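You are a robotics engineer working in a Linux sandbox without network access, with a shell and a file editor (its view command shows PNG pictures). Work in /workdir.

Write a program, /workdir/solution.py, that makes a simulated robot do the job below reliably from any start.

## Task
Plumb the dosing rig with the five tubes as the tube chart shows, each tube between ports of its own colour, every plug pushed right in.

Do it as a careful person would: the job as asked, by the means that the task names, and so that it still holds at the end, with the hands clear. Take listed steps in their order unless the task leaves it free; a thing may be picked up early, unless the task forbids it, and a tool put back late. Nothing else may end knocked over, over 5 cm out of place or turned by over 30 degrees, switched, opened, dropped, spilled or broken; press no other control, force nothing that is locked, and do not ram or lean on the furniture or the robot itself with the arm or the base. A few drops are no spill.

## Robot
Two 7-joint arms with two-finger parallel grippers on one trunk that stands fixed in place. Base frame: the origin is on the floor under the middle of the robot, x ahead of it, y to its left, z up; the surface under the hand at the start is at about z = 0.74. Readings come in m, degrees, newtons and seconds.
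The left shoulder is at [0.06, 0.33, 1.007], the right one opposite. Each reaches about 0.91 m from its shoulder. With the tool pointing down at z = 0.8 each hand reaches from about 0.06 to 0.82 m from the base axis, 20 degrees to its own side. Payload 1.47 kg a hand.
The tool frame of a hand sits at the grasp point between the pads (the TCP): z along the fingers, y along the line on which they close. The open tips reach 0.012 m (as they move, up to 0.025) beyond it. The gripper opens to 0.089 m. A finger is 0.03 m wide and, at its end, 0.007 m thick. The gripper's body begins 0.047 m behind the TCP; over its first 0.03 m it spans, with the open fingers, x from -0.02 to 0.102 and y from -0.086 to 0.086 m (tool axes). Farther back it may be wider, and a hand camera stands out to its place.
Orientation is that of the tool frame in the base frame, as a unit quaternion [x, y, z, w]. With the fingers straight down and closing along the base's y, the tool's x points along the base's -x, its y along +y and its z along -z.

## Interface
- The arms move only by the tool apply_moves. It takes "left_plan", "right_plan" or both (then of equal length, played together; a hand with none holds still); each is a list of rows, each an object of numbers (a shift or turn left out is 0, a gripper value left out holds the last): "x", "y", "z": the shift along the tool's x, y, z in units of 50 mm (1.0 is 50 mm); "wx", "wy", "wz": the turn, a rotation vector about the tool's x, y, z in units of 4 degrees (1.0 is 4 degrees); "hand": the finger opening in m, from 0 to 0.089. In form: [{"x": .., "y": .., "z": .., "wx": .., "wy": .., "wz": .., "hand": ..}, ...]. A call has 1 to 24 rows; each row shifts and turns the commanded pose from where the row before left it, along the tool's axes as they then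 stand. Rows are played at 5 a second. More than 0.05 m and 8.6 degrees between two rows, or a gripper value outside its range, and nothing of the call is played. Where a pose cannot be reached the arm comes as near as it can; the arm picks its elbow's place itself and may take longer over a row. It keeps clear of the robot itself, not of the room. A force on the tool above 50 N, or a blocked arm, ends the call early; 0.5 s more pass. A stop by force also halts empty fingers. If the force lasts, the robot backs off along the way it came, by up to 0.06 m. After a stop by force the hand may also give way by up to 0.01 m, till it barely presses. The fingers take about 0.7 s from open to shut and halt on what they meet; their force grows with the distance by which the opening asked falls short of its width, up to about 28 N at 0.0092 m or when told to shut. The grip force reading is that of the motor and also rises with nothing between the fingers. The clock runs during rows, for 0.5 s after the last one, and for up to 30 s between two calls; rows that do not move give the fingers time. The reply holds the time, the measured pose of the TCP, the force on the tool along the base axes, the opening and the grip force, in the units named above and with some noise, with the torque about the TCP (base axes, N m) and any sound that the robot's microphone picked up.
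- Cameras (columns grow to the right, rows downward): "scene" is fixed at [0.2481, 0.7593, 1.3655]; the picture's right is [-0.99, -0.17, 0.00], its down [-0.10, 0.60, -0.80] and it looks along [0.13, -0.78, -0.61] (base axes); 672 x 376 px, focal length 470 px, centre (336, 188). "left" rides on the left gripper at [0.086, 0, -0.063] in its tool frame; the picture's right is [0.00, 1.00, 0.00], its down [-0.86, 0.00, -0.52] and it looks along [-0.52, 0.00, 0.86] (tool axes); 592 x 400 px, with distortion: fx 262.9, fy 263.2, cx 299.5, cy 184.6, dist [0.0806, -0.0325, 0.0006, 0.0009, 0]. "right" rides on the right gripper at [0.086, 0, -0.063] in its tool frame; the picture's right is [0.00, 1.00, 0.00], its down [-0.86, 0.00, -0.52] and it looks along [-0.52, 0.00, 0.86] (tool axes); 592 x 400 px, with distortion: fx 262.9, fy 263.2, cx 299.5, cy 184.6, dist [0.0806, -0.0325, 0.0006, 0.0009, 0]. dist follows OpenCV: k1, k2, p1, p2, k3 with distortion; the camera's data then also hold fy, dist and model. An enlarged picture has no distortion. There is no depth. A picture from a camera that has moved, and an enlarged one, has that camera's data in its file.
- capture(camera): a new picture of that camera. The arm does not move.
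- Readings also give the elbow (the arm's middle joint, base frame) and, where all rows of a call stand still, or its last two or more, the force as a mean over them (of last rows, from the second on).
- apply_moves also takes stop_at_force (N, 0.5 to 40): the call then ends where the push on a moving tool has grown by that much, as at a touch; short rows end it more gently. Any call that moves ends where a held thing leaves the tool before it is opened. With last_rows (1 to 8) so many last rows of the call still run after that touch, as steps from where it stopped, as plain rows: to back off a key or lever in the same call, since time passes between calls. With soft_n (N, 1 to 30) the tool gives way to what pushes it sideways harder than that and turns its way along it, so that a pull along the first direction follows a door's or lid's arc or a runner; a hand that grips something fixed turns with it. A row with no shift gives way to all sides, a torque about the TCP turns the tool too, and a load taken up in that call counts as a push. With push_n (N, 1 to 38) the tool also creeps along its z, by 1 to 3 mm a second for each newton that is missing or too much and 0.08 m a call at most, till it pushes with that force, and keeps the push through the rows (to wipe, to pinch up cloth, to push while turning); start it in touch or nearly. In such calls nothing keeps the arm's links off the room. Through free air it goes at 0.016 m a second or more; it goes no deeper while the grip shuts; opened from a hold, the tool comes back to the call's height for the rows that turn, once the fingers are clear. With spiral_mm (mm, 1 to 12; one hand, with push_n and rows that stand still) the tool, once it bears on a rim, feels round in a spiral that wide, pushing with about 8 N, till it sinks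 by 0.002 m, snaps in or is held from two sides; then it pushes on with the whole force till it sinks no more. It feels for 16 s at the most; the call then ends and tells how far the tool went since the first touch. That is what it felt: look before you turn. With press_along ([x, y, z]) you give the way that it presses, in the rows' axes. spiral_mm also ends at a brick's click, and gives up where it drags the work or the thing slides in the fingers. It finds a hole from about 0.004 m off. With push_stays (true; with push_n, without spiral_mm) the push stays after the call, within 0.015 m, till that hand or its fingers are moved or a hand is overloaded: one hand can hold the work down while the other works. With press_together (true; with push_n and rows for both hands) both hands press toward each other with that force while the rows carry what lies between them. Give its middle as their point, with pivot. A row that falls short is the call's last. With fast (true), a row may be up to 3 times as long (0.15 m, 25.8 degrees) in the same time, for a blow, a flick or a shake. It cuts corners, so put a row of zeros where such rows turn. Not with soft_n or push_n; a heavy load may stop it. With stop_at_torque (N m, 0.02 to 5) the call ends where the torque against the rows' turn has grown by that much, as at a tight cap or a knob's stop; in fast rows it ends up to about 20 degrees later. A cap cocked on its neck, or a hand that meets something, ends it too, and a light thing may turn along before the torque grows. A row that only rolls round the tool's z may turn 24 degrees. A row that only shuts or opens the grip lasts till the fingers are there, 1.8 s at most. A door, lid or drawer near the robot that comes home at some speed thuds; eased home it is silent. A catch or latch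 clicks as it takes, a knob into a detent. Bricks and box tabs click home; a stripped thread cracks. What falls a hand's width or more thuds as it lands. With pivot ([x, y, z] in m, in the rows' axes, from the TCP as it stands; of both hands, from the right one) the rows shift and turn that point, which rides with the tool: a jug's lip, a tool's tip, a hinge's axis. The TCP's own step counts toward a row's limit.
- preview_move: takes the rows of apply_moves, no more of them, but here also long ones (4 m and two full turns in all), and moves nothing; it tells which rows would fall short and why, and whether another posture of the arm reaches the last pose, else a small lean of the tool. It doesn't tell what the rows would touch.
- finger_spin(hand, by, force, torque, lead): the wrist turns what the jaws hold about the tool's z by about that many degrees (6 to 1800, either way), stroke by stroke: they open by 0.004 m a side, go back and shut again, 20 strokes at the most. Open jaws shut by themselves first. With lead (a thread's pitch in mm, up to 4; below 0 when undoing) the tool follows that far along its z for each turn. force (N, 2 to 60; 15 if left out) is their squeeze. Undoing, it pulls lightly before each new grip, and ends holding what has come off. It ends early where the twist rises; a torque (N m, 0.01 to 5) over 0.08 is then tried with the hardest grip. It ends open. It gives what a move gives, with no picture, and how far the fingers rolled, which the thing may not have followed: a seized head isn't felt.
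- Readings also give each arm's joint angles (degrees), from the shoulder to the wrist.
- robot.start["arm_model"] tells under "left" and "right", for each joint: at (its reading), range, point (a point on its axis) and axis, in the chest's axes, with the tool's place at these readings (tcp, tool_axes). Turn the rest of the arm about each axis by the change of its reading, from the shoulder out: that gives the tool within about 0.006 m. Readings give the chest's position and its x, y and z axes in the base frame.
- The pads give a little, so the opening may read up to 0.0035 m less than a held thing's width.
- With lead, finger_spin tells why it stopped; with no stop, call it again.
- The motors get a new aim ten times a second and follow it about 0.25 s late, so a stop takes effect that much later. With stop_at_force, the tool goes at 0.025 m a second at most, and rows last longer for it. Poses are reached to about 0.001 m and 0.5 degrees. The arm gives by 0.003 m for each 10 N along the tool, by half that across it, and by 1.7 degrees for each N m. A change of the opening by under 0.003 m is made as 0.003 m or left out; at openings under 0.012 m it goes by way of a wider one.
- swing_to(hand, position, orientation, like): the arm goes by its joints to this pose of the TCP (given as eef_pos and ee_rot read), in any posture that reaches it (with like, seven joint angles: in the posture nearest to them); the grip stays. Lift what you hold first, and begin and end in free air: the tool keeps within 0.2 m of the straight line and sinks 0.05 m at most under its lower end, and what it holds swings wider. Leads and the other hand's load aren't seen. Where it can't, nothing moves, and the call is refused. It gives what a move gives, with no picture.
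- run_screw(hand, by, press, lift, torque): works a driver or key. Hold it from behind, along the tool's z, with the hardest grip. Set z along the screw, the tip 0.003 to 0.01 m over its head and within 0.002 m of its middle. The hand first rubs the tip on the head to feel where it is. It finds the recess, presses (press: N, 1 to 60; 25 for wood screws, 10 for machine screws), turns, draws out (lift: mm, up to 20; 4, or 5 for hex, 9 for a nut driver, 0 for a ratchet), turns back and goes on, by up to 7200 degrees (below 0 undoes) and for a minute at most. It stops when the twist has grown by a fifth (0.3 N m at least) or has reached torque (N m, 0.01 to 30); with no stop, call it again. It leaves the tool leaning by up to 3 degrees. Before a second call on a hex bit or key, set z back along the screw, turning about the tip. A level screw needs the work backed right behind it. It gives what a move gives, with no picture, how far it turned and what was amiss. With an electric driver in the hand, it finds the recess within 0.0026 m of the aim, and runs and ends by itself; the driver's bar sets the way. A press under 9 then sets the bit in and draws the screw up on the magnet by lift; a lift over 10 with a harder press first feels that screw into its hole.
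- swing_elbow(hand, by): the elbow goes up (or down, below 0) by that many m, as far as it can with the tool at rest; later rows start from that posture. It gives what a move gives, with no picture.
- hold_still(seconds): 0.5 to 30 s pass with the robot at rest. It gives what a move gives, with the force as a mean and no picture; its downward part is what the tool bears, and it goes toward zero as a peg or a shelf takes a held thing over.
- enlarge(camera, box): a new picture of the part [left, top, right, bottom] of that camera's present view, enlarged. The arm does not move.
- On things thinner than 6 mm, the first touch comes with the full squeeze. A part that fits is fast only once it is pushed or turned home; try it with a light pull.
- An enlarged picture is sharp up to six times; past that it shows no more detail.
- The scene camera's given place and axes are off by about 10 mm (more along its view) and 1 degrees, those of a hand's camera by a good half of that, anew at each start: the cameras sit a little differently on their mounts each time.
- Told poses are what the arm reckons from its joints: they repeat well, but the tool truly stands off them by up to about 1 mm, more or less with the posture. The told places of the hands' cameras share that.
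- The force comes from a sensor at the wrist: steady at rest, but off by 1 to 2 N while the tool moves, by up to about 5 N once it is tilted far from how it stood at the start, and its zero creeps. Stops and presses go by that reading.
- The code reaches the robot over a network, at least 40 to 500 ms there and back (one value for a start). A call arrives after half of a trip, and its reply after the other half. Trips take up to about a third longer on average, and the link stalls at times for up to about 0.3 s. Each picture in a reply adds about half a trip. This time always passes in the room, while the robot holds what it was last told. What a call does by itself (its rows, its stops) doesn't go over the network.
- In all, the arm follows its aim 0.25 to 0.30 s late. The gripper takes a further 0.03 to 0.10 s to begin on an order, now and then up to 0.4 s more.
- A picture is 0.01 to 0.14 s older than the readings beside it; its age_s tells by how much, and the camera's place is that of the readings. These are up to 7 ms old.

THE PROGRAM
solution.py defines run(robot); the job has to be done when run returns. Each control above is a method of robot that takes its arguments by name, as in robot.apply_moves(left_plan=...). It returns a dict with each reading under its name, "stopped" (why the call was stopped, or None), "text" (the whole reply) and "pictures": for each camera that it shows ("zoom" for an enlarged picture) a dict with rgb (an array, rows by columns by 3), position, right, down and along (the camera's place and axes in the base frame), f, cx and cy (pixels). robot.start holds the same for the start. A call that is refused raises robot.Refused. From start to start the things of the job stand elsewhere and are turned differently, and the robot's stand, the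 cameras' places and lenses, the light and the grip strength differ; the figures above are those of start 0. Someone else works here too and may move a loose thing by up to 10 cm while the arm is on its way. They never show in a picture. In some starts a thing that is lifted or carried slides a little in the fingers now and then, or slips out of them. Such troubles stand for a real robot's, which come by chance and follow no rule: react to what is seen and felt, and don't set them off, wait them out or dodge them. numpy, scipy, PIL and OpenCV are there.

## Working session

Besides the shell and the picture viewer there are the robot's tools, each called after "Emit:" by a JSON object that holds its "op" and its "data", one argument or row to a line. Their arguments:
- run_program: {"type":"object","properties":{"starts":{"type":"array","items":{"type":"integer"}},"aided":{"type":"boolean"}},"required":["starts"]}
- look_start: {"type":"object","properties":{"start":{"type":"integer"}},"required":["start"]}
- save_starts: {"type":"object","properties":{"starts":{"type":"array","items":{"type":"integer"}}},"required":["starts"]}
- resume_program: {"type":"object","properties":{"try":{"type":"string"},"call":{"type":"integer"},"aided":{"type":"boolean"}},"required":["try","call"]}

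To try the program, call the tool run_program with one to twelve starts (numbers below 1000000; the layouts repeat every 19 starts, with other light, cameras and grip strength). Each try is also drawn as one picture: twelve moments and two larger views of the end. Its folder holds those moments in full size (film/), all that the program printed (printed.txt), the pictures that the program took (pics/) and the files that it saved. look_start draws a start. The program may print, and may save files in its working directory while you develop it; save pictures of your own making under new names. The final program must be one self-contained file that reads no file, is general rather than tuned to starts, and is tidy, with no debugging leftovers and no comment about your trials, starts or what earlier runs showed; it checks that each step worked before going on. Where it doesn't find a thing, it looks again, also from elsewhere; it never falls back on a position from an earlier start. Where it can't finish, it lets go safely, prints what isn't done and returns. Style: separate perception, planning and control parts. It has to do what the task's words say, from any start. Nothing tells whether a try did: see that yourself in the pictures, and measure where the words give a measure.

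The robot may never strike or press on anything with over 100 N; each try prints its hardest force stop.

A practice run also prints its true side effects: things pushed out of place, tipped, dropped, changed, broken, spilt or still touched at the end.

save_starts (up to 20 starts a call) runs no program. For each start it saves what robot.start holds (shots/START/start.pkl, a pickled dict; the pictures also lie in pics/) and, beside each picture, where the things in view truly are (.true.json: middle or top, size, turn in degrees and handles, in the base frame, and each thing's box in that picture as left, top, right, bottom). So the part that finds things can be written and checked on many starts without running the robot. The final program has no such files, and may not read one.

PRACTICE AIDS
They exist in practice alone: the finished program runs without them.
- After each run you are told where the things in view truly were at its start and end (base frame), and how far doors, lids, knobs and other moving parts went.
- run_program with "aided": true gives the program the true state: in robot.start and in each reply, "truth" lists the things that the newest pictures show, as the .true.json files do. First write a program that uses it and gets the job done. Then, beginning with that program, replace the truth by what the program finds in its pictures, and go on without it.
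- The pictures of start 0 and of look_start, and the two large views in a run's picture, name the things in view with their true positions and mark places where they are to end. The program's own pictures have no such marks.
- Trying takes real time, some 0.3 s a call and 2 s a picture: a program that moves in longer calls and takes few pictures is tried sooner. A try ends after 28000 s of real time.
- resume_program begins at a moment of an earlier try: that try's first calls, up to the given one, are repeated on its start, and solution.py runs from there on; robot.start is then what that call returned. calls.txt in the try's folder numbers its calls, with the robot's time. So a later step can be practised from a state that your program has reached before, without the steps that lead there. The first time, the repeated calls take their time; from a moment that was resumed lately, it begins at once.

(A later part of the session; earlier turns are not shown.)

Emit:
{"op": "run_program", "data": {
  "starts": [30000,30001,30002,30003,30004,30005,30006,30007,30008,30009,30010,30011]
}}

```text
start 30000: the program ran to its end; ended at 1237 s after 630 calls; force stops 0; side effects: none; picture: runs/049_start30000/film.png
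truly, at the start (base frame, m): green tube middle [0.387, -0.066, 0.746]; green tube plug middle [0.325, 0.079, 0.747], turned 19.0 degrees; green tube plug middle [0.451, -0.21, 0.748], turned -154.0 degrees; blue tube middle [0.337, -0.209, 0.743]; blue tube plug middle [0.333, -0.052, 0.747], turned 175.0 degrees; blue tube plug middle [0.341, -0.366, 0.747], turned 11.0 degrees; green tube middle [0.384, -0.022, 0.743]; green tube plug middle [0.395, 0.134, 0.747], turned -178.0 degrees; green tube plug middle [0.35, -0.175, 0.747], turned -17.0 degrees; blue tube middle [0.442, -0.177, 0.744]; blue tube plug middle [0.38, -0.035, 0.752], turned -155.0 degrees; blue tube plug middle [0.463, -0.33, 0.747], turned -2.0 degrees; yellow tube middle [0.472, 0.058, 0.743]; yellow tube plug middle [0.471, 0.215, 0.747], turned 170.0 degrees; yellow tube plug middle [0.474, -0.099, 0.747], turned 4.0 degrees; red carpet specimen middle [0.405, -0.53, 0.757], turned -88.0 degrees
truly, at the end (base frame, m): green tube middle [0.532, 0.137, 0.89]; green tube plug middle [0.53, 0.205, 0.816], turned 40.0 degrees; green tube plug middle [0.528, 0.058, 0.806], turned -119.0 degrees; blue tube middle [0.539, 0.075, 0.894]; blue tube plug middle [0.53, 0.13, 0.816], turned 13.0 degrees; blue tube plug middle [0.528, 0.016, 0.806], turned -139.0 degrees; green tube middle [0.54, -0.069, 0.882]; green tube plug middle [0.527, -0.026, 0.806], turned 70.0 degrees; green tube plug middle [0.542, -0.125, 0.79], turned -152.0 degrees; blue tube middle [0.531, -0.128, 0.881]; blue tube plug middle [0.528, -0.068, 0.806], turned -13.0 degrees; blue tube plug middle [0.542, -0.165, 0.79], turned 91.0 degrees; yellow tube middle [0.538, -0.229, 0.89]; yellow tube plug middle [0.534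, -0.295, 0.83], turned 54.0 degrees; yellow tube plug middle [0.542, -0.205, 0.79], turned -163.0 degrees; pressure bar middle [0.33, -0.695, 0.754], turned -88.0 degrees
all ten plugs are home

start 30001: the program ran to its end; ended at 1232 s after 585 calls; force stops 0; side effects: none; picture: runs/049_start30001/film.png
truly, at the start (base frame, m): green tube middle [0.272, 0.068, 0.744]; green tube plug middle [0.291, 0.224, 0.747], turned -7.0 degrees; green tube plug middle [0.25, -0.087, 0.748], turned -175.0 degrees; blue tube middle [0.26, -0.07, 0.743]; blue tube plug middle [0.254, 0.087, 0.747], turned 173.0 degrees; green tube middle [0.332, 0.103, 0.743]; green tube plug middle [0.334, 0.26, 0.747], turned 177.0 degrees; green tube plug middle [0.331, -0.054, 0.747], turned 1.0 degrees; blue tube middle [0.339, -0.037, 0.743]; blue tube plug middle [0.346, 0.12, 0.747], turned 173.0 degrees; blue tube plug middle [0.333, -0.194, 0.747], turned 4.0 degrees; yellow tube middle [0.391, 0.171, 0.743]; yellow tube plug middle [0.382, 0.328, 0.747], turned 177.0 degrees; yellow tube plug middle [0.401, 0.014, 0.747], turned 8.0 degrees; tube chart middle [0.722, 0.041, 0.873], turned -103.0 degrees; purple carpet specimen middle [0.36, 0.525, 0.745], turned -92.0 degrees
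truly, at the end (base frame, m): green tube middle [0.49, 0.014, 0.881]; green tube plug middle [0.478, 0.074, 0.806], turned -14.0 degrees; green tube plug middle [0.492, -0.025, 0.79], turned 68.0 degrees; blue tube middle [0.488, -0.029, 0.881]; blue tube plug middle [0.478, 0.032, 0.806], turned -24.0 degrees; blue tube plug middle [0.492, -0.065, 0.79], turned 152.0 degrees; green tube middle [0.484, 0.236, 0.89]; green tube plug middle [0.478, 0.158, 0.806], turned 34.0 degrees; green tube plug middle [0.48, 0.305, 0.816], turned 170.0 degrees; blue tube middle [0.483, 0.175, 0.894]; blue tube plug middle [0.478, 0.116, 0.806], turned 3.0 degrees; blue tube plug middle [0.48, 0.23, 0.816], turned -123.0 degrees; yellow tube middle [0.489, -0.131, 0.891]; yellow tube plug middle [0.484, -0.195, 0.83], turned 52.0 degrees; yellow tube plug middle [0.491, -0.105, 0.79], turned 161.0 degrees; pressure bar middle [0.28, -0.595, 0.754], turned -88.0 degrees
all ten plugs are home

start 30002: the program ran to its end; ended at 1240 s after 606 calls; force stops 0; side effects: none; picture: runs/049_start30002/film.png
truly, at the start (base frame, m): green tube middle [0.297, -0.027, 0.743]; green tube plug middle [0.314, 0.13, 0.748], turned 168.0 degrees; green tube plug middle [0.28, -0.183, 0.748], turned -2.0 degrees; blue tube middle [0.391, -0.12, 0.745]; blue tube plug middle [0.316, 0.017, 0.747], turned 26.0 degrees; blue tube plug middle [0.459, -0.261, 0.748], turned -156.0 degrees; green tube middle [0.366, 0.033, 0.745]; green tube plug middle [0.39, 0.188, 0.747], turned -9.0 degrees; green tube plug middle [0.334, -0.121, 0.748], turned -175.0 degrees; blue tube middle [0.379, -0.194, 0.743]; blue tube plug middle [0.424, -0.044, 0.747], turned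 160.0 degrees; blue tube plug middle [0.35, -0.349, 0.747], turned -8.0 degrees; yellow tube middle [0.361, -0.081, 0.749]; yellow tube plug middle [0.423, 0.063, 0.747], turned 157.0 degrees; yellow tube plug middle [0.315, -0.231, 0.747], turned -17.0 degrees; tube chart middle [0.736, 0.0, 0.873], turned -101.0 degrees
truly, at the end (base frame, m): green tube middle [0.534, 0.087, 0.89]; green tube plug middle [0.53, 0.155, 0.816], turned 40.0 degrees; green tube plug middle [0.528, 0.008, 0.806], turned -142.0 degrees; blue tube middle [0.533, 0.024, 0.894]; blue tube plug middle [0.529, 0.08, 0.816], turned 77.0 degrees; blue tube plug middle [0.528, -0.034, 0.806], turned 176.0 degrees; green tube middle [0.539, -0.133, 0.882]; green tube plug middle [0.528, -0.076, 0.806], turned -22.0 degrees; green tube plug middle [0.542, -0.175, 0.79], turned 149.0 degrees; blue tube middle [0.538, -0.174, 0.882]; blue tube plug middle [0.528, -0.118, 0.806], turned 10.0 degrees; blue tube plug middle [0.542, -0.215, 0.79], turned 175.0 degrees; yellow tube middle [0.536, -0.277, 0.889]; yellow tube plug middle [0.542, -0.255, 0.79], turned 69.0 degrees; yellow tube plug middle [0.534, -0.345, 0.83], turned -155.0 degrees; pressure bar middle [0.33, -0.745, 0.754], turned -88.0 degrees
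setback: the blue plug has turned too far in the fingers
all ten plugs are home

start 30003: the program ran to its end; ended at 1295 s after 571 calls; force stops 0; side effects: none; picture: runs/049_start30003/film.png
truly, at the start (base frame, m): green tube middle [0.281, 0.056, 0.743]; green tube plug middle [0.218, 0.199, 0.747], turned -151.0 degrees; green tube plug middle [0.326, -0.094, 0.747], turned 13.0 degrees; blue tube middle [0.275, -0.098, 0.743]; blue tube plug middle [0.265, 0.059, 0.747], turned 178.0 degrees; blue tube plug middle [0.285, -0.255, 0.747], turned 11.0 degrees; green tube middle [0.256, 0.106, 0.745]; green tube plug middle [0.339, 0.238, 0.747], turned -38.0 degrees; green tube plug middle [0.196, -0.038, 0.747], turned 164.0 degrees; blue tube middle [0.363, 0.034, 0.743]; blue tube plug middle [0.344, 0.19, 0.747], turned -178.0 degrees; blue tube plug middle [0.382, -0.122, 0.747], turned 17.0 degrees; yellow tube middle [0.402, 0.139, 0.743]; yellow tube plug middle [0.421, 0.295, 0.747], turned 153.0 degrees; yellow tube plug middle [0.389, -0.017, 0.747], turned 5.0 degrees; tube chart middle [0.69, 0.149, 0.873], turned -79.0 degrees
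truly, at the end (base frame, m): green tube middle [0.482, 0.227, 0.891]; green tube plug middle [0.48, 0.305, 0.816], turned -52.0 degrees; green tube plug middle [0.477, 0.158, 0.806], turned -177.0 degrees; blue tube middle [0.494, -0.011, 0.882]; blue tube plug middle [0.478, 0.032, 0.806], turned 68.0 degrees; blue tube plug middle [0.492, -0.065, 0.79], turned -142.0 degrees; green tube middle [0.486, 0.028, 0.882]; green tube plug middle [0.478, 0.074, 0.806], turned 104.0 degrees; green tube plug middle [0.492, -0.025, 0.79], turned 175.0 degrees; blue tube middle [0.487, 0.174, 0.894]; blue tube plug middle [0.48, 0.23, 0.816], turned 8.0 degrees; blue tube plug middle [0.478, 0.116, 0.806], turned -125.0 degrees; yellow tube middle [0.484, -0.132, 0.891]; yellow tube plug middle [0.491, -0.105, 0.79], turned 76.0 degrees; yellow tube plug middle [0.484, -0.195, 0.83], turned 159.0 degrees; pressure bar middle [0.28, -0.595, 0.754], turned -88.0 degrees
all ten plugs are home

start 30004: the program ran to its end; ended at 1073 s after 572 calls; force stops 0; side effects: none; picture: runs/049_start30004/film.png
truly, at the start (base frame, m): green tube middle [0.387, 0.109, 0.743]; green tube plug middle [0.379, 0.266, 0.747], turned -177.0 degrees; green tube plug middle [0.397, -0.048, 0.747], turned 4.0 degrees; blue tube middle [0.415, -0.008, 0.743]; blue tube plug middle [0.433, 0.148, 0.747], turned 169.0 degrees; blue tube plug middle [0.398, -0.164, 0.747], turned 0.0 degrees; green tube middle [0.469, 0.178, 0.743]; green tube plug middle [0.49, 0.334, 0.747], turned 172.0 degrees; green tube plug middle [0.451, 0.022, 0.747], turned -6.0 degrees; blue tube middle [0.522, -0.156, 0.743]; blue tube plug middle [0.516, 0.0, 0.747], turned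 179.0 degrees; blue tube plug middle [0.528, -0.313, 0.747], turned 8.0 degrees; yellow tube middle [0.551, 0.155, 0.743]; yellow tube plug middle [0.552, 0.312, 0.747], turned 173.0 degrees; yellow tube plug middle [0.549, -0.002, 0.747], turned 4.0 degrees
truly, at the end (base frame, m): green tube middle [0.642, -0.018, 0.881]; green tube plug middle [0.628, 0.024, 0.806], turned 59.0 degrees; green tube plug middle [0.642, -0.075, 0.79], turned -147.0 degrees; blue tube middle [0.635, 0.126, 0.894]; blue tube plug middle [0.63, 0.181, 0.816], turned 27.0 degrees; blue tube plug middle [0.628, 0.066, 0.806], turned -140.0 degrees; green tube middle [0.63, 0.178, 0.891]; green tube plug middle [0.63, 0.255, 0.816], turned -25.0 degrees; green tube plug middle [0.628, 0.108, 0.806], turned 131.0 degrees; blue tube middle [0.642, -0.064, 0.882]; blue tube plug middle [0.628, -0.018, 0.806], turned 54.0 degrees; blue tube plug middle [0.642, -0.115, 0.79], turned -144.0 degrees; yellow tube middle [0.636, -0.18, 0.89]; yellow tube plug middle [0.642, -0.155, 0.79], turned 39.0 degrees; yellow tube plug middle [0.634, -0.245, 0.83], turned -161.0 degrees
all ten plugs are home

start 30005: the program ran to its end; ended at 1071 s after 555 calls; force stops 0; side effects: none; picture: runs/049_start30005/film.png
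truly, at the start (base frame, m): green tube middle [0.238, 0.124, 0.743]; green tube plug middle [0.263, 0.279, 0.747], turned 170.0 degrees; green tube plug middle [0.215, -0.031, 0.747], turned -8.0 degrees; blue tube middle [0.266, 0.008, 0.743]; blue tube plug middle [0.259, 0.165, 0.747], turned 178.0 degrees; blue tube plug middle [0.274, -0.148, 0.747], turned 9.0 degrees; green tube middle [0.302, 0.213, 0.743]; green tube plug middle [0.309, 0.37, 0.747], turned 177.0 degrees; green tube plug middle [0.297, 0.057, 0.747], turned -1.0 degrees; blue tube middle [0.361, -0.02, 0.743]; blue tube plug middle [0.366, 0.137, 0.747], turned 175.0 degrees; blue tube plug middle [0.356, -0.177, 0.747], turned 3.0 degrees; yellow tube middle [0.427, 0.069, 0.743]; yellow tube plug middle [0.423, 0.226, 0.747], turned 175.0 degrees; yellow tube plug middle [0.432, -0.088, 0.747], turned 6.0 degrees; tube chart middle [0.722, 0.167, 0.873], turned -86.0 degrees
truly, at the end (base frame, m): green tube middle [0.484, 0.028, 0.882]; green tube plug middle [0.478, 0.074, 0.806], turned 64.0 degrees; green tube plug middle [0.492, -0.025, 0.79], turned -153.0 degrees; blue tube middle [0.485, 0.174, 0.894]; blue tube plug middle [0.48, 0.23, 0.816], turned 27.0 degrees; blue tube plug middle [0.478, 0.116, 0.806], turned -136.0 degrees; green tube middle [0.482, 0.227, 0.891]; green tube plug middle [0.48, 0.305, 0.816], turned -53.0 degrees; green tube plug middle [0.478, 0.158, 0.806], turned 165.0 degrees; blue tube middle [0.494, -0.027, 0.881]; blue tube plug middle [0.478, 0.032, 0.806], turned -36.0 degrees; blue tube plug middle [0.492, -0.065, 0.79], turned 154.0 degrees; yellow tube middle [0.485, -0.131, 0.891]; yellow tube plug middle [0.492, -0.105, 0.79],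 turned 80.0 degrees; yellow tube plug middle [0.484, -0.195, 0.83], turned 167.0 degrees; pressure bar middle [0.28, -0.595, 0.754], turned -88.0 degrees
all ten plugs are home

start 30006: the program ran to its end; ended at 1179 s after 589 calls; force stops 0; side effects: none; picture: runs/049_start30006/film.png
truly, at the start (base frame, m): green tube middle [0.381, 0.11, 0.743]; green tube plug middle [0.374, 0.267, 0.747], turned -178.0 degrees; green tube plug middle [0.389, -0.047, 0.747], turned 3.0 degrees; blue tube middle [0.438, 0.012, 0.743]; blue tube plug middle [0.443, 0.169, 0.747], turned 175.0 degrees; blue tube plug middle [0.434, -0.145, 0.747], turned 3.0 degrees; green tube middle [0.485, 0.149, 0.743]; green tube plug middle [0.498, 0.305, 0.747], turned 175.0 degrees; green tube plug middle [0.474, -0.008, 0.747], turned -4.0 degrees; blue tube middle [0.528, -0.02, 0.743]; blue tube plug middle [0.521, 0.137, 0.747], turned 179.0 degrees; blue tube plug middle [0.536, -0.177, 0.747], turned 7.0 degrees; yellow tube middle [0.549, 0.047, 0.743]; yellow tube plug middle [0.538, 0.204, 0.747], turned 177.0 degrees; yellow tube plug middle [0.56, -0.11, 0.747], turned 8.0 degrees; hold-down frame middle [0.413, 0.49, 0.744], turned -89.0 degrees
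truly, at the end (base frame, m): green tube middle [0.639, -0.032, 0.883]; green tube plug middle [0.628, 0.024, 0.806], turned -33.0 degrees; green tube plug middle [0.642, -0.075, 0.79], turned 175.0 degrees; blue tube middle [0.632, 0.114, 0.893]; blue tube plug middle [0.63, 0.18, 0.816], turned -9.0 degrees; blue tube plug middle [0.628, 0.066, 0.806], turned 117.0 degrees; green tube middle [0.629, 0.178, 0.891]; green tube plug middle [0.63, 0.255, 0.816], turned -24.0 degrees; green tube plug middle [0.627, 0.108, 0.806], turned 102.0 degrees; blue tube middle [0.639, -0.064, 0.883]; blue tube plug middle [0.627, -0.018, 0.806], turned 74.0 degrees; blue tube plug middle [0.642, -0.115, 0.79], turned -148.0 degrees; yellow tube middle [0.639, -0.178, 0.89]; yellow tube plug middle [0.642, -0.155, 0.79], turned 8.0 degrees; yellow tube plug middle [0.634, -0.245, 0.83], turned -129.0 degrees
setback: the plug slipped out of the fingers
all ten plugs are home

start 30007: the program ran to its end; ended at 1106 s after 558 calls; force stops 0; side effects: none; picture: runs/049_start30007/film.png
truly, at the start (base frame, m): green tube middle [0.243, 0.06, 0.743]; green tube plug middle [0.237, 0.217, 0.747], turned -178.0 degrees; green tube plug middle [0.251, -0.097, 0.747], turned 3.0 degrees; blue tube middle [0.276, -0.118, 0.743]; blue tube plug middle [0.278, 0.039, 0.747], turned 175.0 degrees; blue tube plug middle [0.275, -0.275, 0.747], turned 6.0 degrees; green tube middle [0.371, 0.091, 0.743]; green tube plug middle [0.333, 0.243, 0.748], turned -171.0 degrees; green tube plug middle [0.404, -0.063, 0.748], turned 14.0 degrees; blue tube middle [0.352, -0.112, 0.743]; blue tube plug middle [0.349, 0.045, 0.747], turned 177.0 degrees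; blue tube plug middle [0.356, -0.269, 0.747], turned 6.0 degrees; yellow tube middle [0.418, -0.089, 0.743]; yellow tube plug middle [0.4, 0.067, 0.747], turned -177.0 degrees; yellow tube plug middle [0.433, -0.245, 0.747], turned 9.0 degrees; tube chart middle [0.698, -0.046, 0.873], turned -96.0 degrees
truly, at the end (base frame, m): green tube middle [0.482, 0.086, 0.89]; green tube plug middle [0.48, 0.155, 0.816], turned 41.0 degrees; green tube plug middle [0.478, 0.008, 0.806], turned -145.0 degrees; blue tube middle [0.491, -0.179, 0.881]; blue tube plug middle [0.478, -0.118, 0.806], turned -40.0 degrees; blue tube plug middle [0.492, -0.215, 0.79], turned 155.0 degrees; green tube middle [0.488, -0.132, 0.883]; green tube plug middle [0.478, -0.076, 0.806], turned -25.0 degrees; green tube plug middle [0.492, -0.175, 0.79], turned -178.0 degrees; blue tube middle [0.488, 0.025, 0.894]; blue tube plug middle [0.48, 0.08, 0.816], turned 47.0 degrees; blue tube plug middle [0.478, -0.034, 0.806], turned -153.0 degrees; yellow tube middle [0.491, -0.279, 0.89]; yellow tube plug middle [0.484, -0.345, 0.83], turned 46.0 degrees; yellow tube plug middle [0.492, -0.255, 0.79], turned 175.0 degrees; rubbing finger middle [0.35, 0.62, 0.778], turned -90.0 degrees
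all ten plugs are home

start 30008: the program ran to its end; ended at 1178 s after 553 calls; force stops 0; side effects: none; picture: runs/049_start30008/film.png
truly, at the start (base frame, m): green tube middle [0.347, 0.147, 0.743]; green tube plug middle [0.351, 0.304, 0.747], turned 178.0 degrees; green tube plug middle [0.344, -0.01, 0.747], turned -1.0 degrees; blue tube middle [0.318, -0.096, 0.743]; blue tube plug middle [0.315, 0.061, 0.747], turned 176.0 degrees; blue tube plug middle [0.322, -0.253, 0.747], turned 8.0 degrees; green tube middle [0.392, -0.045, 0.743]; green tube plug middle [0.371, 0.111, 0.747], turned -173.0 degrees; green tube plug middle [0.415, -0.2, 0.747], turned 9.0 degrees; blue tube middle [0.448, -0.116, 0.743]; blue tube plug middle [0.443, 0.041, 0.747], turned 178.0 degrees; blue tube plug middle [0.454, -0.273, 0.747], turned 7.0 degrees; yellow tube middle [0.512, 0.127, 0.743]; yellow tube plug middle [0.527, 0.283, 0.747], turned 168.0 degrees; yellow tube plug middle [0.497, -0.029, 0.747], turned -1.0 degrees; red carpet specimen middle [0.455, -0.53, 0.757], turned -88.0 degrees
truly, at the end (base frame, m): green tube middle [0.589, -0.082, 0.882]; green tube plug middle [0.578, -0.026, 0.806], turned -25.0 degrees; green tube plug middle [0.592, -0.125, 0.79], turned 166.0 degrees; blue tube middle [0.592, -0.129, 0.881]; blue tube plug middle [0.578, -0.068, 0.806], turned -37.0 degrees; blue tube plug middle [0.592, -0.165, 0.79], turned 156.0 degrees; green tube middle [0.585, 0.137, 0.89]; green tube plug middle [0.58, 0.205, 0.816], turned 40.0 degrees; green tube plug middle [0.578, 0.058, 0.806], turned -139.0 degrees; blue tube middle [0.585, 0.075, 0.894]; blue tube plug middle [0.58, 0.13, 0.816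], turned 32.0 degrees; blue tube plug middle [0.578, 0.016, 0.806], turned -147.0 degrees; yellow tube middle [0.587, -0.229, 0.89]; yellow tube plug middle [0.592, -0.205, 0.79], turned 9.0 degrees; yellow tube plug middle [0.584, -0.295, 0.83], turned -122.0 degrees; pressure bar middle [0.38, -0.695, 0.754], turned -88.0 degrees
all ten plugs are home

start 30009: the program ran to its end; ended at 1118 s after 582 calls; force stops 0; side effects: none; picture: runs/049_start30009/film.png
truly, at the start (base frame, m): green tube middle [0.279, 0.134, 0.743]; green tube plug middle [0.291, 0.29, 0.747], turned 174.0 degrees; green tube plug middle [0.267, -0.023, 0.747], turned -3.0 degrees; blue tube middle [0.372, -0.01, 0.743]; blue tube plug middle [0.296, 0.127, 0.747], turned 33.0 degrees; blue tube plug middle [0.436, -0.153, 0.747], turned -159.0 degrees; green tube middle [0.359, 0.036, 0.748]; green tube plug middle [0.409, 0.185, 0.748], turned -21.0 degrees; green tube plug middle [0.298, -0.108, 0.748], turned 159.0 degrees; blue tube middle [0.394, -0.113, 0.745]; blue tube plug middle [0.416, 0.042, 0.747], turned 169.0 degrees; blue tube plug middle [0.392, -0.27, 0.747], turned 1.0 degrees; yellow tube middle [0.453, 0.12, 0.743]; yellow tube plug middle [0.464, 0.276, 0.747], turned 168.0 degrees; yellow tube plug middle [0.442, -0.037, 0.747], turned 1.0 degrees; purple carpet specimen middle [0.41, 0.475, 0.745], turned -92.0 degrees
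truly, at the end (base frame, m): green tube middle [0.537, -0.032, 0.883]; green tube plug middle [0.528, 0.024, 0.806], turned -30.0 degrees; green tube plug middle [0.542, -0.075, 0.79], turned 136.0 degrees; blue tube middle [0.542, -0.064, 0.882]; blue tube plug middle [0.528, -0.018, 0.806], turned 70.0 degrees; blue tube plug middle [0.542, -0.115, 0.79], turned -152.0 degrees; green tube middle [0.532, 0.18, 0.89]; green tube plug middle [0.53, 0.255, 0.816], turned 169.0 degrees; green tube plug middle [0.528, 0.108, 0.806], turned 79.0 degrees; blue tube middle [0.536, 0.129, 0.893]; blue tube plug middle [0.529, 0.18, 0.816], turned -47.0 degrees; blue tube plug middle [0.528, 0.066, 0.806], turned -98.0 degrees; yellow tube middle [0.541, -0.181, 0.89]; yellow tube plug middle [0.542, -0.155, 0.79], turned 73.0 degrees; yellow tube plug middle [0.534, -0.245, 0.83], turned -179.0 degrees; pressure bar middle [0.33, -0.645, 0.754], turned -88.0 degrees
all ten plugs are home

start 30010: the program ran to its end; ended at 1263 s after 660 calls; force stops 0; side effects: none; picture: runs/049_start30010/film.png
truly, at the start (base frame, m): green tube middle [0.414, 0.028, 0.744]; green tube plug middle [0.39, 0.182, 0.747], turned -176.0 degrees; green tube plug middle [0.461, -0.122, 0.747], turned 20.0 degrees; blue tube middle [0.422, -0.078, 0.744]; blue tube plug middle [0.453, 0.071, 0.752], turned 66.0 degrees; blue tube plug middle [0.446, -0.23, 0.747], turned -162.0 degrees; green tube middle [0.452, 0.12, 0.743]; green tube plug middle [0.429, 0.275, 0.747], turned 179.0 degrees; green tube plug middle [0.476, -0.035, 0.747], turned 18.0 degrees; blue tube middle [0.497, -0.045, 0.743]; blue tube plug middle [0.501, 0.112, 0.747],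 turned 174.0 degrees; blue tube plug middle [0.494, -0.202, 0.747], turned 5.0 degrees; yellow tube middle [0.551, 0.143, 0.743]; yellow tube plug middle [0.56, 0.3, 0.747], turned 170.0 degrees; yellow tube plug middle [0.542, -0.014, 0.747], turned 1.0 degrees; red carpet specimen middle [0.505, -0.43, 0.757], turned -88.0 degrees
truly, at the end (base frame, m): green tube middle [0.634, 0.235, 0.89]; green tube plug middle [0.63, 0.305, 0.816], turned 3.0 degrees; green tube plug middle [0.628, 0.158, 0.806], turned -101.0 degrees; blue tube middle [0.633, 0.174, 0.895]; blue tube plug middle [0.629, 0.23, 0.816], turned 11.0 degrees; blue tube plug middle [0.628, 0.116, 0.806], turned -142.0 degrees; green tube middle [0.639, 0.017, 0.882]; green tube plug middle [0.628, 0.074, 0.806], turned -15.0 degrees; green tube plug middle [0.642, -0.025, 0.79], turned 132.0 degrees; blue tube middle [0.64, -0.029, 0.881]; blue tube plug middle [0.628, 0.032, 0.806], turned -28.0 degrees; blue tube plug middle [0.642, -0.065, 0.79], turned 139.0 degrees; yellow tube middle [0.639, -0.129, 0.89]; yellow tube plug middle [0.642, -0.105, 0.79], turned 33.0 degrees; yellow tube plug middle [0.634, -0.195, 0.83], turned -163.0 degrees
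all ten plugs are home

start 30011: the program ran to its end; ended at 1265 s after 574 calls; force stops 0; side effects: none; picture: runs/049_start30011/film.png
truly, at the start (base frame, m): green tube middle [0.324, 0.116, 0.743]; green tube plug middle [0.314, 0.272, 0.747], turned -176.0 degrees; green tube plug middle [0.337, -0.041, 0.747], turned 5.0 degrees; blue tube middle [0.374, -0.032, 0.743]; blue tube plug middle [0.382, 0.125, 0.747], turned 172.0 degrees; blue tube plug middle [0.366, -0.189, 0.747], turned 4.0 degrees; green tube middle [0.403, 0.159, 0.743]; green tube plug middle [0.407, 0.316, 0.747], turned 178.0 degrees; green tube plug middle [0.402, 0.002, 0.747], turned 0.0 degrees; blue tube middle [0.452, 0.023, 0.743]; blue tube plug middle [0.435, 0.179, 0.747], turned -178.0 degrees; blue tube plug middle [0.47, -0.133, 0.747], turned 12.0 degrees; yellow tube middle [0.494, 0.186, 0.743]; yellow tube plug middle [0.517, 0.341, 0.747], turned 164.0 degrees; yellow tube plug middle [0.471, 0.031, 0.747], turned -4.0 degrees
truly, at the end (base frame, m): green tube middle [0.589, 0.032, 0.882]; green tube plug middle [0.578, 0.074, 0.806], turned 69.0 degrees; green tube plug middle [0.592, -0.025, 0.79], turned -143.0 degrees; blue tube middle [0.588, -0.029, 0.881]; blue tube plug middle [0.578, 0.032, 0.806], turned -27.0 degrees; blue tube plug middle [0.592, -0.065, 0.79], turned 144.0 degrees; green tube middle [0.581, 0.235, 0.89]; green tube plug middle [0.58, 0.305, 0.816], turned 43.0 degrees; green tube plug middle [0.578, 0.158, 0.806], turned -169.0 degrees; blue tube middle [0.586, 0.175, 0.895]; blue tube plug middle [0.58, 0.23, 0.816], turned 10.0 degrees; blue tube plug middle [0.578, 0.116, 0.806], turned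 -126.0 degrees; yellow tube middle [0.589, -0.129, 0.89]; yellow tube plug middle [0.592, -0.105, 0.79], turned 24.0 degrees; yellow tube plug middle [0.584, -0.195, 0.83], turned -162.0 degrees; hold-down frame middle [0.363, 0.54, 0.744], turned -89.0 degrees
all ten plugs are home
```

View /workdir/runs/049_start30006/film.png

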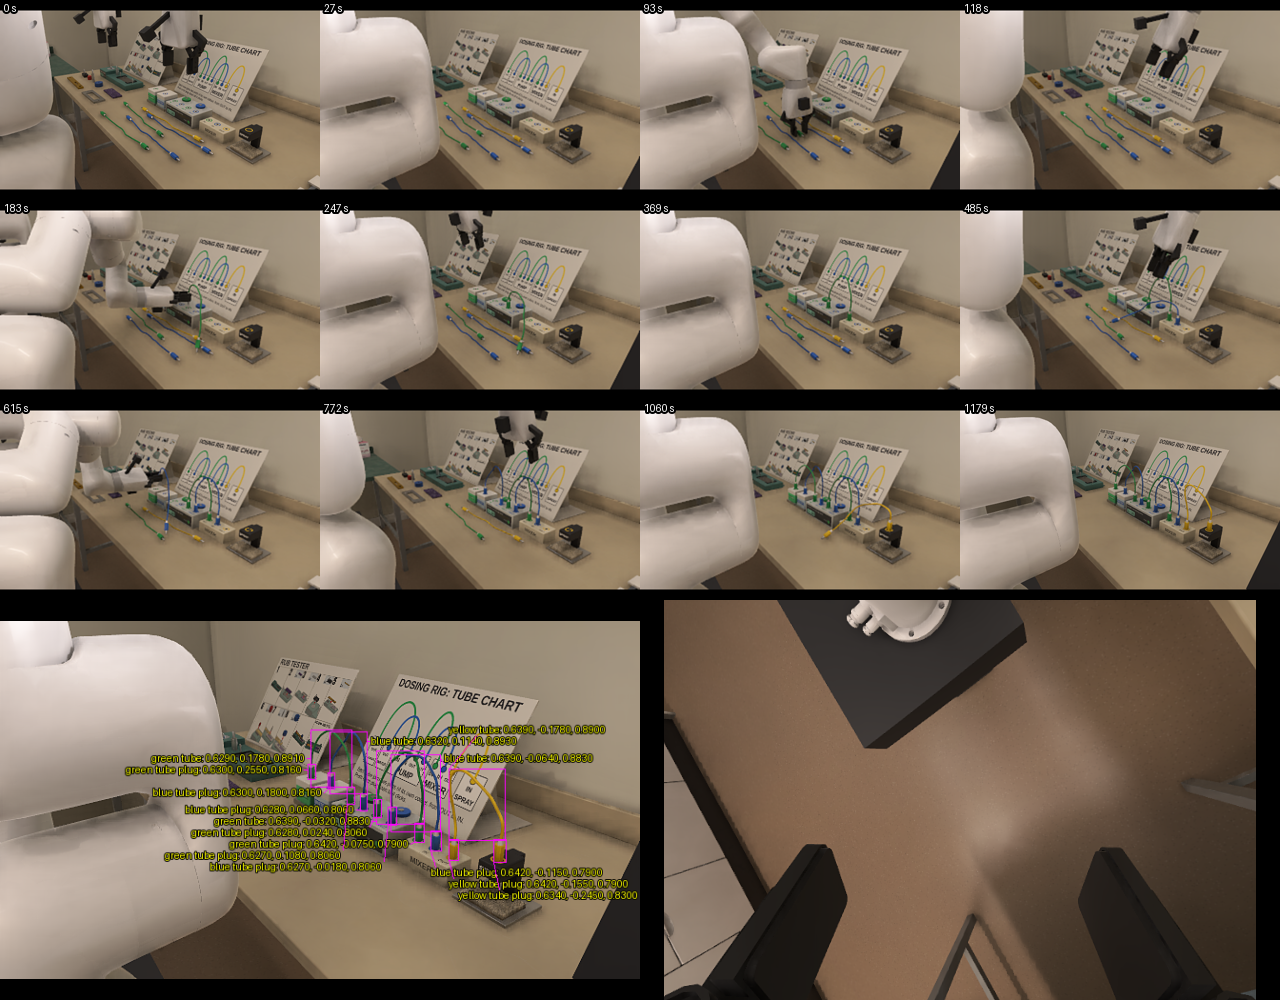

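View /workdir/runs/049_start30002/film.png

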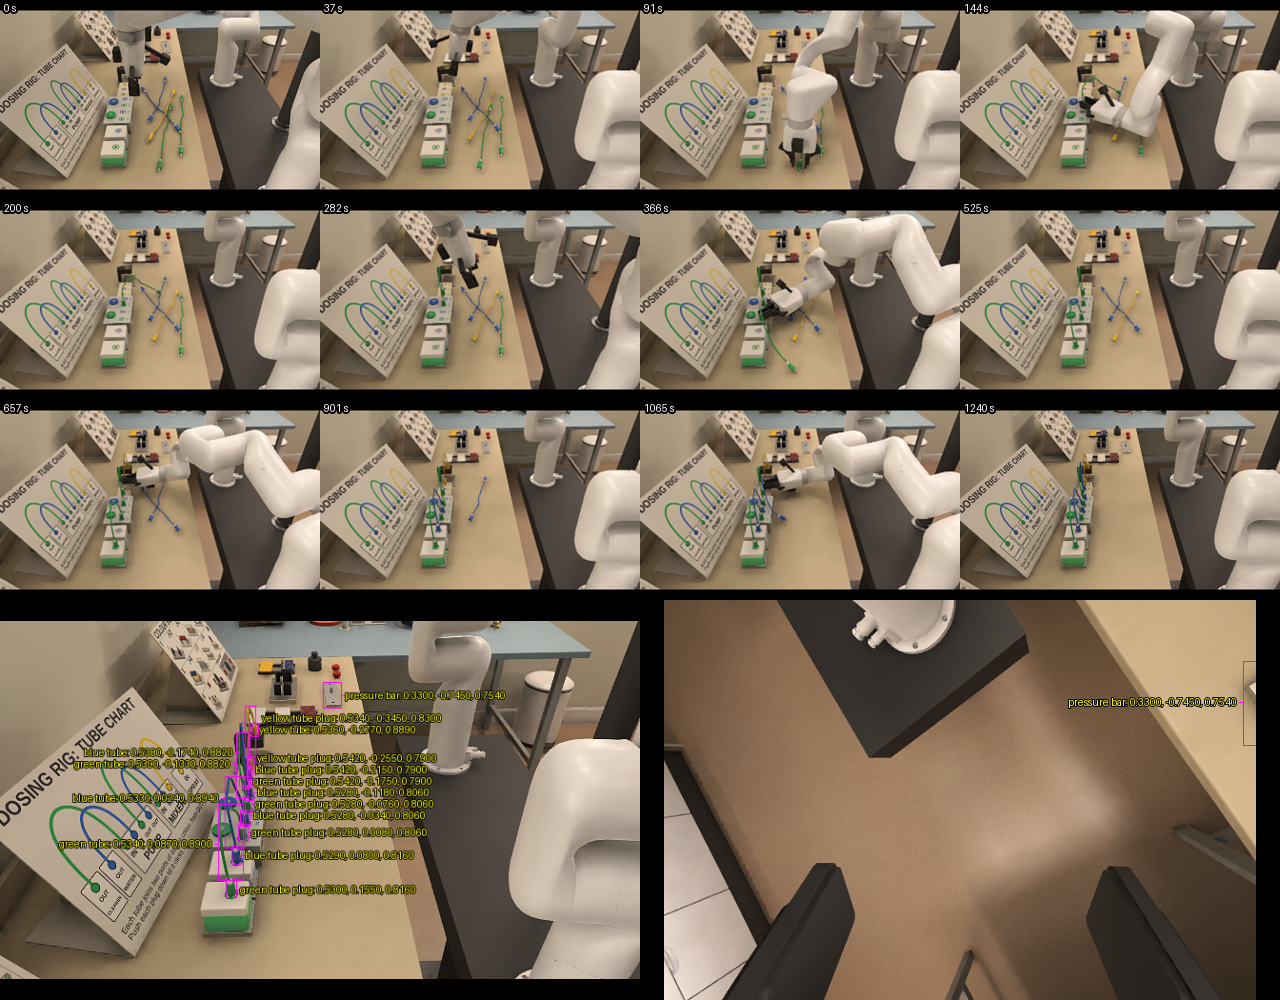

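```bash
cd /workdir && cp solution.py old/solution_049.py && cp -r src old/src_049 && grep -n -i -E "trial|start [0-9]|earlier run|practice|debug|todo|pickle|imwrite|np\.save|truth|sleep" solution.py; echo ---; grep -n "print(" solution.py; echo ---; grep -n "^import\|^from" solution.py; echo ---; tail -n 150 solution.py; echo ---; grep -i -h "thud" runs/049_*/calls.txt | head
```

```text
---
1680:        print(f"{consequence}: {setback}")
2299:                print("setback:", setback)
2313:        print(f"the job was given up: {trouble!r}")
2319:    print("not done: " + "; ".join(undone) if undone else "all ten plugs are home")
---
10:import itertools
11:from contextlib import contextmanager
12:from dataclasses import dataclass
14:import cv2
15:import numpy as np
16:from scipy.linalg import block_diag
17:from scipy.ndimage import map_coordinates, maximum_filter, uniform_filter1d
18:from scipy.optimize import least_squares
19:from scipy.spatial.distance import cdist
20:from scipy.spatial.transform import Rotation
---
    views = [hands.view(hand, hands.robot.start["pictures"][hand]) for hand in HANDS]
    hands.room.rig = rough_rig(views) or search_rig(hands)
    for _ in range(MOST_REPEATS):
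        stops = []
        for hand in HANDS:
            with tolerating("an arm was left where it is"):
                hands.park(other_hand(hand))
            views += [view for _, view in tour(hands, hand, CALIBRATION_STATIONS)]
            stops += tour(hands, hand, SURVEY_STATIONS)
        rig = calibrate(views + [view for _, view in stops])
        if rig is not None:
            hands.room.rig = rig
            return stops
    raise Setback("the ports do not show well enough to calibrate the cameras")


def survey_again(hands, stops):
    """New pictures from the postures of the first survey, whose corrections they take over."""
    views = []
    for hand in sorted(HANDS, key=hands.parked):
        own = [(q, view) for q, view in stops if view.hand == hand]
        for q, first in sorted(own, key=lambda stop: np.abs(stop[0] - hands.joints(hand)).max()):
            with tolerating("a view was left out"):
                hands.park(other_hand(hand))
                hands.travel(hand, q)
                hands.grip(hand, WIDE_OPEN)
                views.append(hands.look(hand))
                views[-1].set_mount(first.mount)
    return views


def look_at_ports(hands, hand, ports, middle, offset):
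    """Check some ports from a camera place that lies by an offset off their middle, in the rig's frame."""
    rig = hands.room.rig
    with tolerating("a view was left out"):
        hands.point_camera(hand, rig.place(middle + offset), rig.place(middle + (-0.02, 0.0, 0.0)),
                           rig.direction((1.0, 0.0, 0.0)))
        for port in ports:
            check_port(hands, hand, port)


def inspect(hands, ports):
    """Look closely at some ports. One that shows no plug gets a look of its own, as a finger may have hidden it."""
    for hand, group in PORT_GROUPS:
        wanted = sorted(set(group) & set(ports))
        if wanted:
            look_at_ports(hands, hand, wanted, PORT_PLACE[wanted].mean(0), (-0.22, 0.0, 0.16))
        for port in wanted:
            if port not in hands.room.gaps:
                look_at_ports(hands, hand, [port], PORT_PLACE[port], (-0.18, 0.02 * SIDE[hand], 0.17))


def take_stock(hands, views):
    """Bring the room up to date from survey pictures, and look further where they leave doubt."""
    room, ports = hands.room, range(len(PORTS))
    room.show(survey_plugs(views, room.rig, room.gaps))
    noted = set(room.gaps)
    doubtful = [port for port in ports if shows_filled(views, room.rig, port) != (port in noted)]
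    inspect(hands, ports if len(noted) == len(PORTS) else doubtful)
    if noted != set(room.gaps):
        room.show(survey_plugs(views, room.rig, room.gaps))
    if len(room.plugs) < len(PORTS) or any(plug.partner is None for plug in room.plugs):
        for hand in sorted(HANDS, key=hands.parked):
            views = views + [view for _, view in tour(hands, hand, SEARCH_STATIONS)]
        room.show(survey_plugs(views, room.rig, room.gaps))


def left_to_do(room):
    """What keeps the rig from being plumbed, in words."""
    empty = [f"{PORT_NAME[port]} has no plug" for port in range(len(PORTS)) if port not in room.gaps]
    proud = [f"the plug in {PORT_NAME[port]} stands out" for port, gap in room.gaps.items() if gap > PROUD]
    return empty + proud + [f"the tube from {PORT_NAME[plug.port]} leads to {PORT_NAME[plug.partner.port]}"
                            for plug in room.plugs if plug.port is not None and misled(plug)]


class Job:
    """The round of looking and acting, with a memory of what has been tried."""

    def __init__(self, hands):
        self.hands, self.room = hands, hands.room
        self.mishaps = []                       # transfers that went wrong
        self.pressed = []                       # ports whose plug was pressed once more
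        self.shifts = 0                         # how often a plug has been moved along the bench
        self.removals = 0
        self.idle = 0                           # surveys in a row that showed no step to take

    def next_transfer(self):
        """The next plug to move: first a tube that might fall, last a plug that is only in an awkward place."""
        room, mishaps = self.room, self.mishaps
        transfer = ((None if self.shifts else choose_rescue(room, mishaps)) or choose_parting(room, mishaps)
                    or choose_transfer(room, mishaps))
        if transfer is None:
            return choose_shift(room, mishaps)
        if transfer.port is None or self.shifts >= MOST_SHIFTS:
            return transfer
        return ease_transfer(room, mishaps, transfer)

    def step(self):
        """Do the most useful thing that is open. Returns False if there is none."""
        for port, gap in self.room.gaps.items():
            if gap > PROUD and self.pressed.count(port) < MOST_REPEATS:
                self.pressed.append(port)
                press_again(self.hands, port)
                return True
        transfer = self.next_transfer()
        if transfer is not None:
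            try:
                run_transfer(self.hands, transfer)
            except Setback:
                self.mishaps.append(transfer)
                raise
            self.shifts += transfer.port is None
            return True
        removal = choose_removal(self.room) if self.idle and self.removals < MOST_REPEATS else None
        if removal is not None:
            self.removals += 1
            run_removal(self.hands, removal)
        return removal is not None

    def plumb(self):
        """Survey and take the next step, until all is done or fresh surveys show no step any more."""
        stops = find_rig(self.hands)
        take_stock(self.hands, [view for _, view in stops])
        for _ in range(MOST_STEPS):
            if not left_to_do(self.room) or self.idle == MOST_REPEATS:
                return
            try:
                self.idle = 0 if self.step() else self.idle + 1
            except Setback as setback:
                print("setback:", setback)
                self.idle = 0
                if isinstance(setback, Rethink):
                    clear_hands(self.hands)
                    continue
            clear_hands(self.hands)
            take_stock(self.hands, survey_again(self.hands, stops))


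def run(robot):
    hands = Hands(robot)
    try:
        Job(hands).plumb()
    except Exception as trouble:                # whatever ends the job, the hands must let go and clear off
        print(f"the job was given up: {trouble!r}")
    clear_hands(hands)
    for hand in HANDS:
        with tolerating("an arm was left where it is"):
            hands.park(hand)
    undone = left_to_do(hands.room)
    print("not done: " + "; ".join(undone) if undone else "all ten plugs are home")
---
```

```bash
cd /workdir && ls runs/049_start30006 && head -c 600 runs/049_start30006/calls.txt; echo; echo ----; for d in runs/049_*; do echo "$d: $(grep -c -i -E 'thud' $d/calls.txt) thuds"; done; grep -n -i -E "left the|leaves|slip|stopped|thud" runs/049_start30006/calls.txt | cut -c1-260 | head -20; echo ----; grep -n -B6 -A10 "turned too far" solution.py | head -80; echo ----; grep -n -A32 "^def clear_hands" solution.py; cmp solution.py old/solution_049.py && echo same
```

```text
calls.txt
film
film.png
pics
printed.txt
solution.py
1 5.0 s swing_to
2 7.3 s swing_to
3 7.4 s capture
4 10.2 s swing_to
5 10.3 s capture
6 13.3 s swing_to
7 13.4 s capture
8 16.1 s swing_to
9 16.2 s capture
10 19.0 s swing_to
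11 19.1 s capture
12 23.7 s swing_to
13 23.8 s capture
14 27.2 s swing_to
15 30.6 s swing_to
16 30.7 s capture
17 33.6 s swing_to
18 33.7 s capture
19 36.7 s swing_to
20 36.8 s capture
21 39.4 s swing_to
22 39.5 s capture
23 42.4 s swing_to
24 42.5 s capture
25 47.1 s swing_to
26 47.2 s capture
27 79.8 s swing_to
28 82.0 s apply_moves
29 87.9 s swing_to
30 88.7 s apply_moves
31 88.8 s enlarge
32 90.0 s apply_moves
33 90.1 
----
runs/049_start30000: 0 thuds
runs/049_start30001: 0 thuds
runs/049_start30002: 0 thuds
runs/049_start30003: 0 thuds
runs/049_start30004: 0 thuds
runs/049_start30005: 0 thuds
runs/049_start30006: 0 thuds
runs/049_start30007: 0 thuds
runs/049_start30008: 0 thuds
runs/049_start30009: 0 thuds
runs/049_start30010: 0 thuds
runs/049_start30011: 0 thuds
----
1922-    for height in (0.013, 0.006):
1923-        view, hold = measure_hold(hands, hand, hold)
1924-        ring = measure_ring(view, port, place, 0.004)
1925-        place = place if ring is None else ring
1926-        home = plan_seat(hands.room, hand, hold, place, front, hands.joints(hand))
1927-        if home is None:
1928:            raise Setback(f"the {hold.colour} plug has turned too far in the fingers")
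1929-        hands.slide(hand, home[0] + (HOME_DEPTH + height) * UP, home[1], step=0.01)
1930-    return hold, home
1931-
1932-
1933-def free_load(hands, hand):
1934-    """What the wrist reads while the hand touches nothing."""
1935-    hands.call("hold_still", seconds=0.5)
1936-    return hands.load(hand)
1937-
1938-
----
2055:def clear_hands(hands):
2056-    """Open the hands and bring them into free air."""
2057-    for hand in HANDS:
2058-        with tolerating("a hand was left where it is"):
2059-            if hands.opening(hand) < 0.02:
2060-                let_go(hands, hand)
2061-            if not hands.parked(hand):
2062-                withdraw(hands, hand)
2063-
2064-
2065-def lay_down(hands, hand):
2066-    hands.slide(hand, hands.pose(hand)[0] - LIFT * UP, step=0.004, stop_at_force=3)
2067-
2068-
2069-def put_back(hands, hand, way):
2070-    """Carry a plug back along as much of a way as it has come, and lay it down."""
2071-    hands.slide(hand, hands.pose(hand)[0] + 0.02 * UP, stop_at_force=5)
2072-    here = np.argmin(np.linalg.norm(way - hands.joints(hand), axis=1))
2073-    carry(hands, hand, np.vstack([hands.joints(hand), way[here::-1]]))
2074-    lay_down(hands, hand)
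2075-
2076-
2077-def run_transfer(hands, transfer):
2078-    hand, room = transfer.hand, hands.room
2079-    hands.park(other_hand(hand))
2080-    hands.grip(hand, transfer.grip.opening)
2081-    hands.travel(hand, transfer.above)
2082-    grip = take(hands, hand, transfer.plug, transfer.grip)
2083-    try:
2084-        hands.slide(hand, hands.pose(hand)[0] + LIFT * UP, step=0.01)
2085-        carry(hands, hand, transfer.carry, grip.width)
2086-        if transfer.port is None:
2087-            lay_down(hands, hand)
same
```

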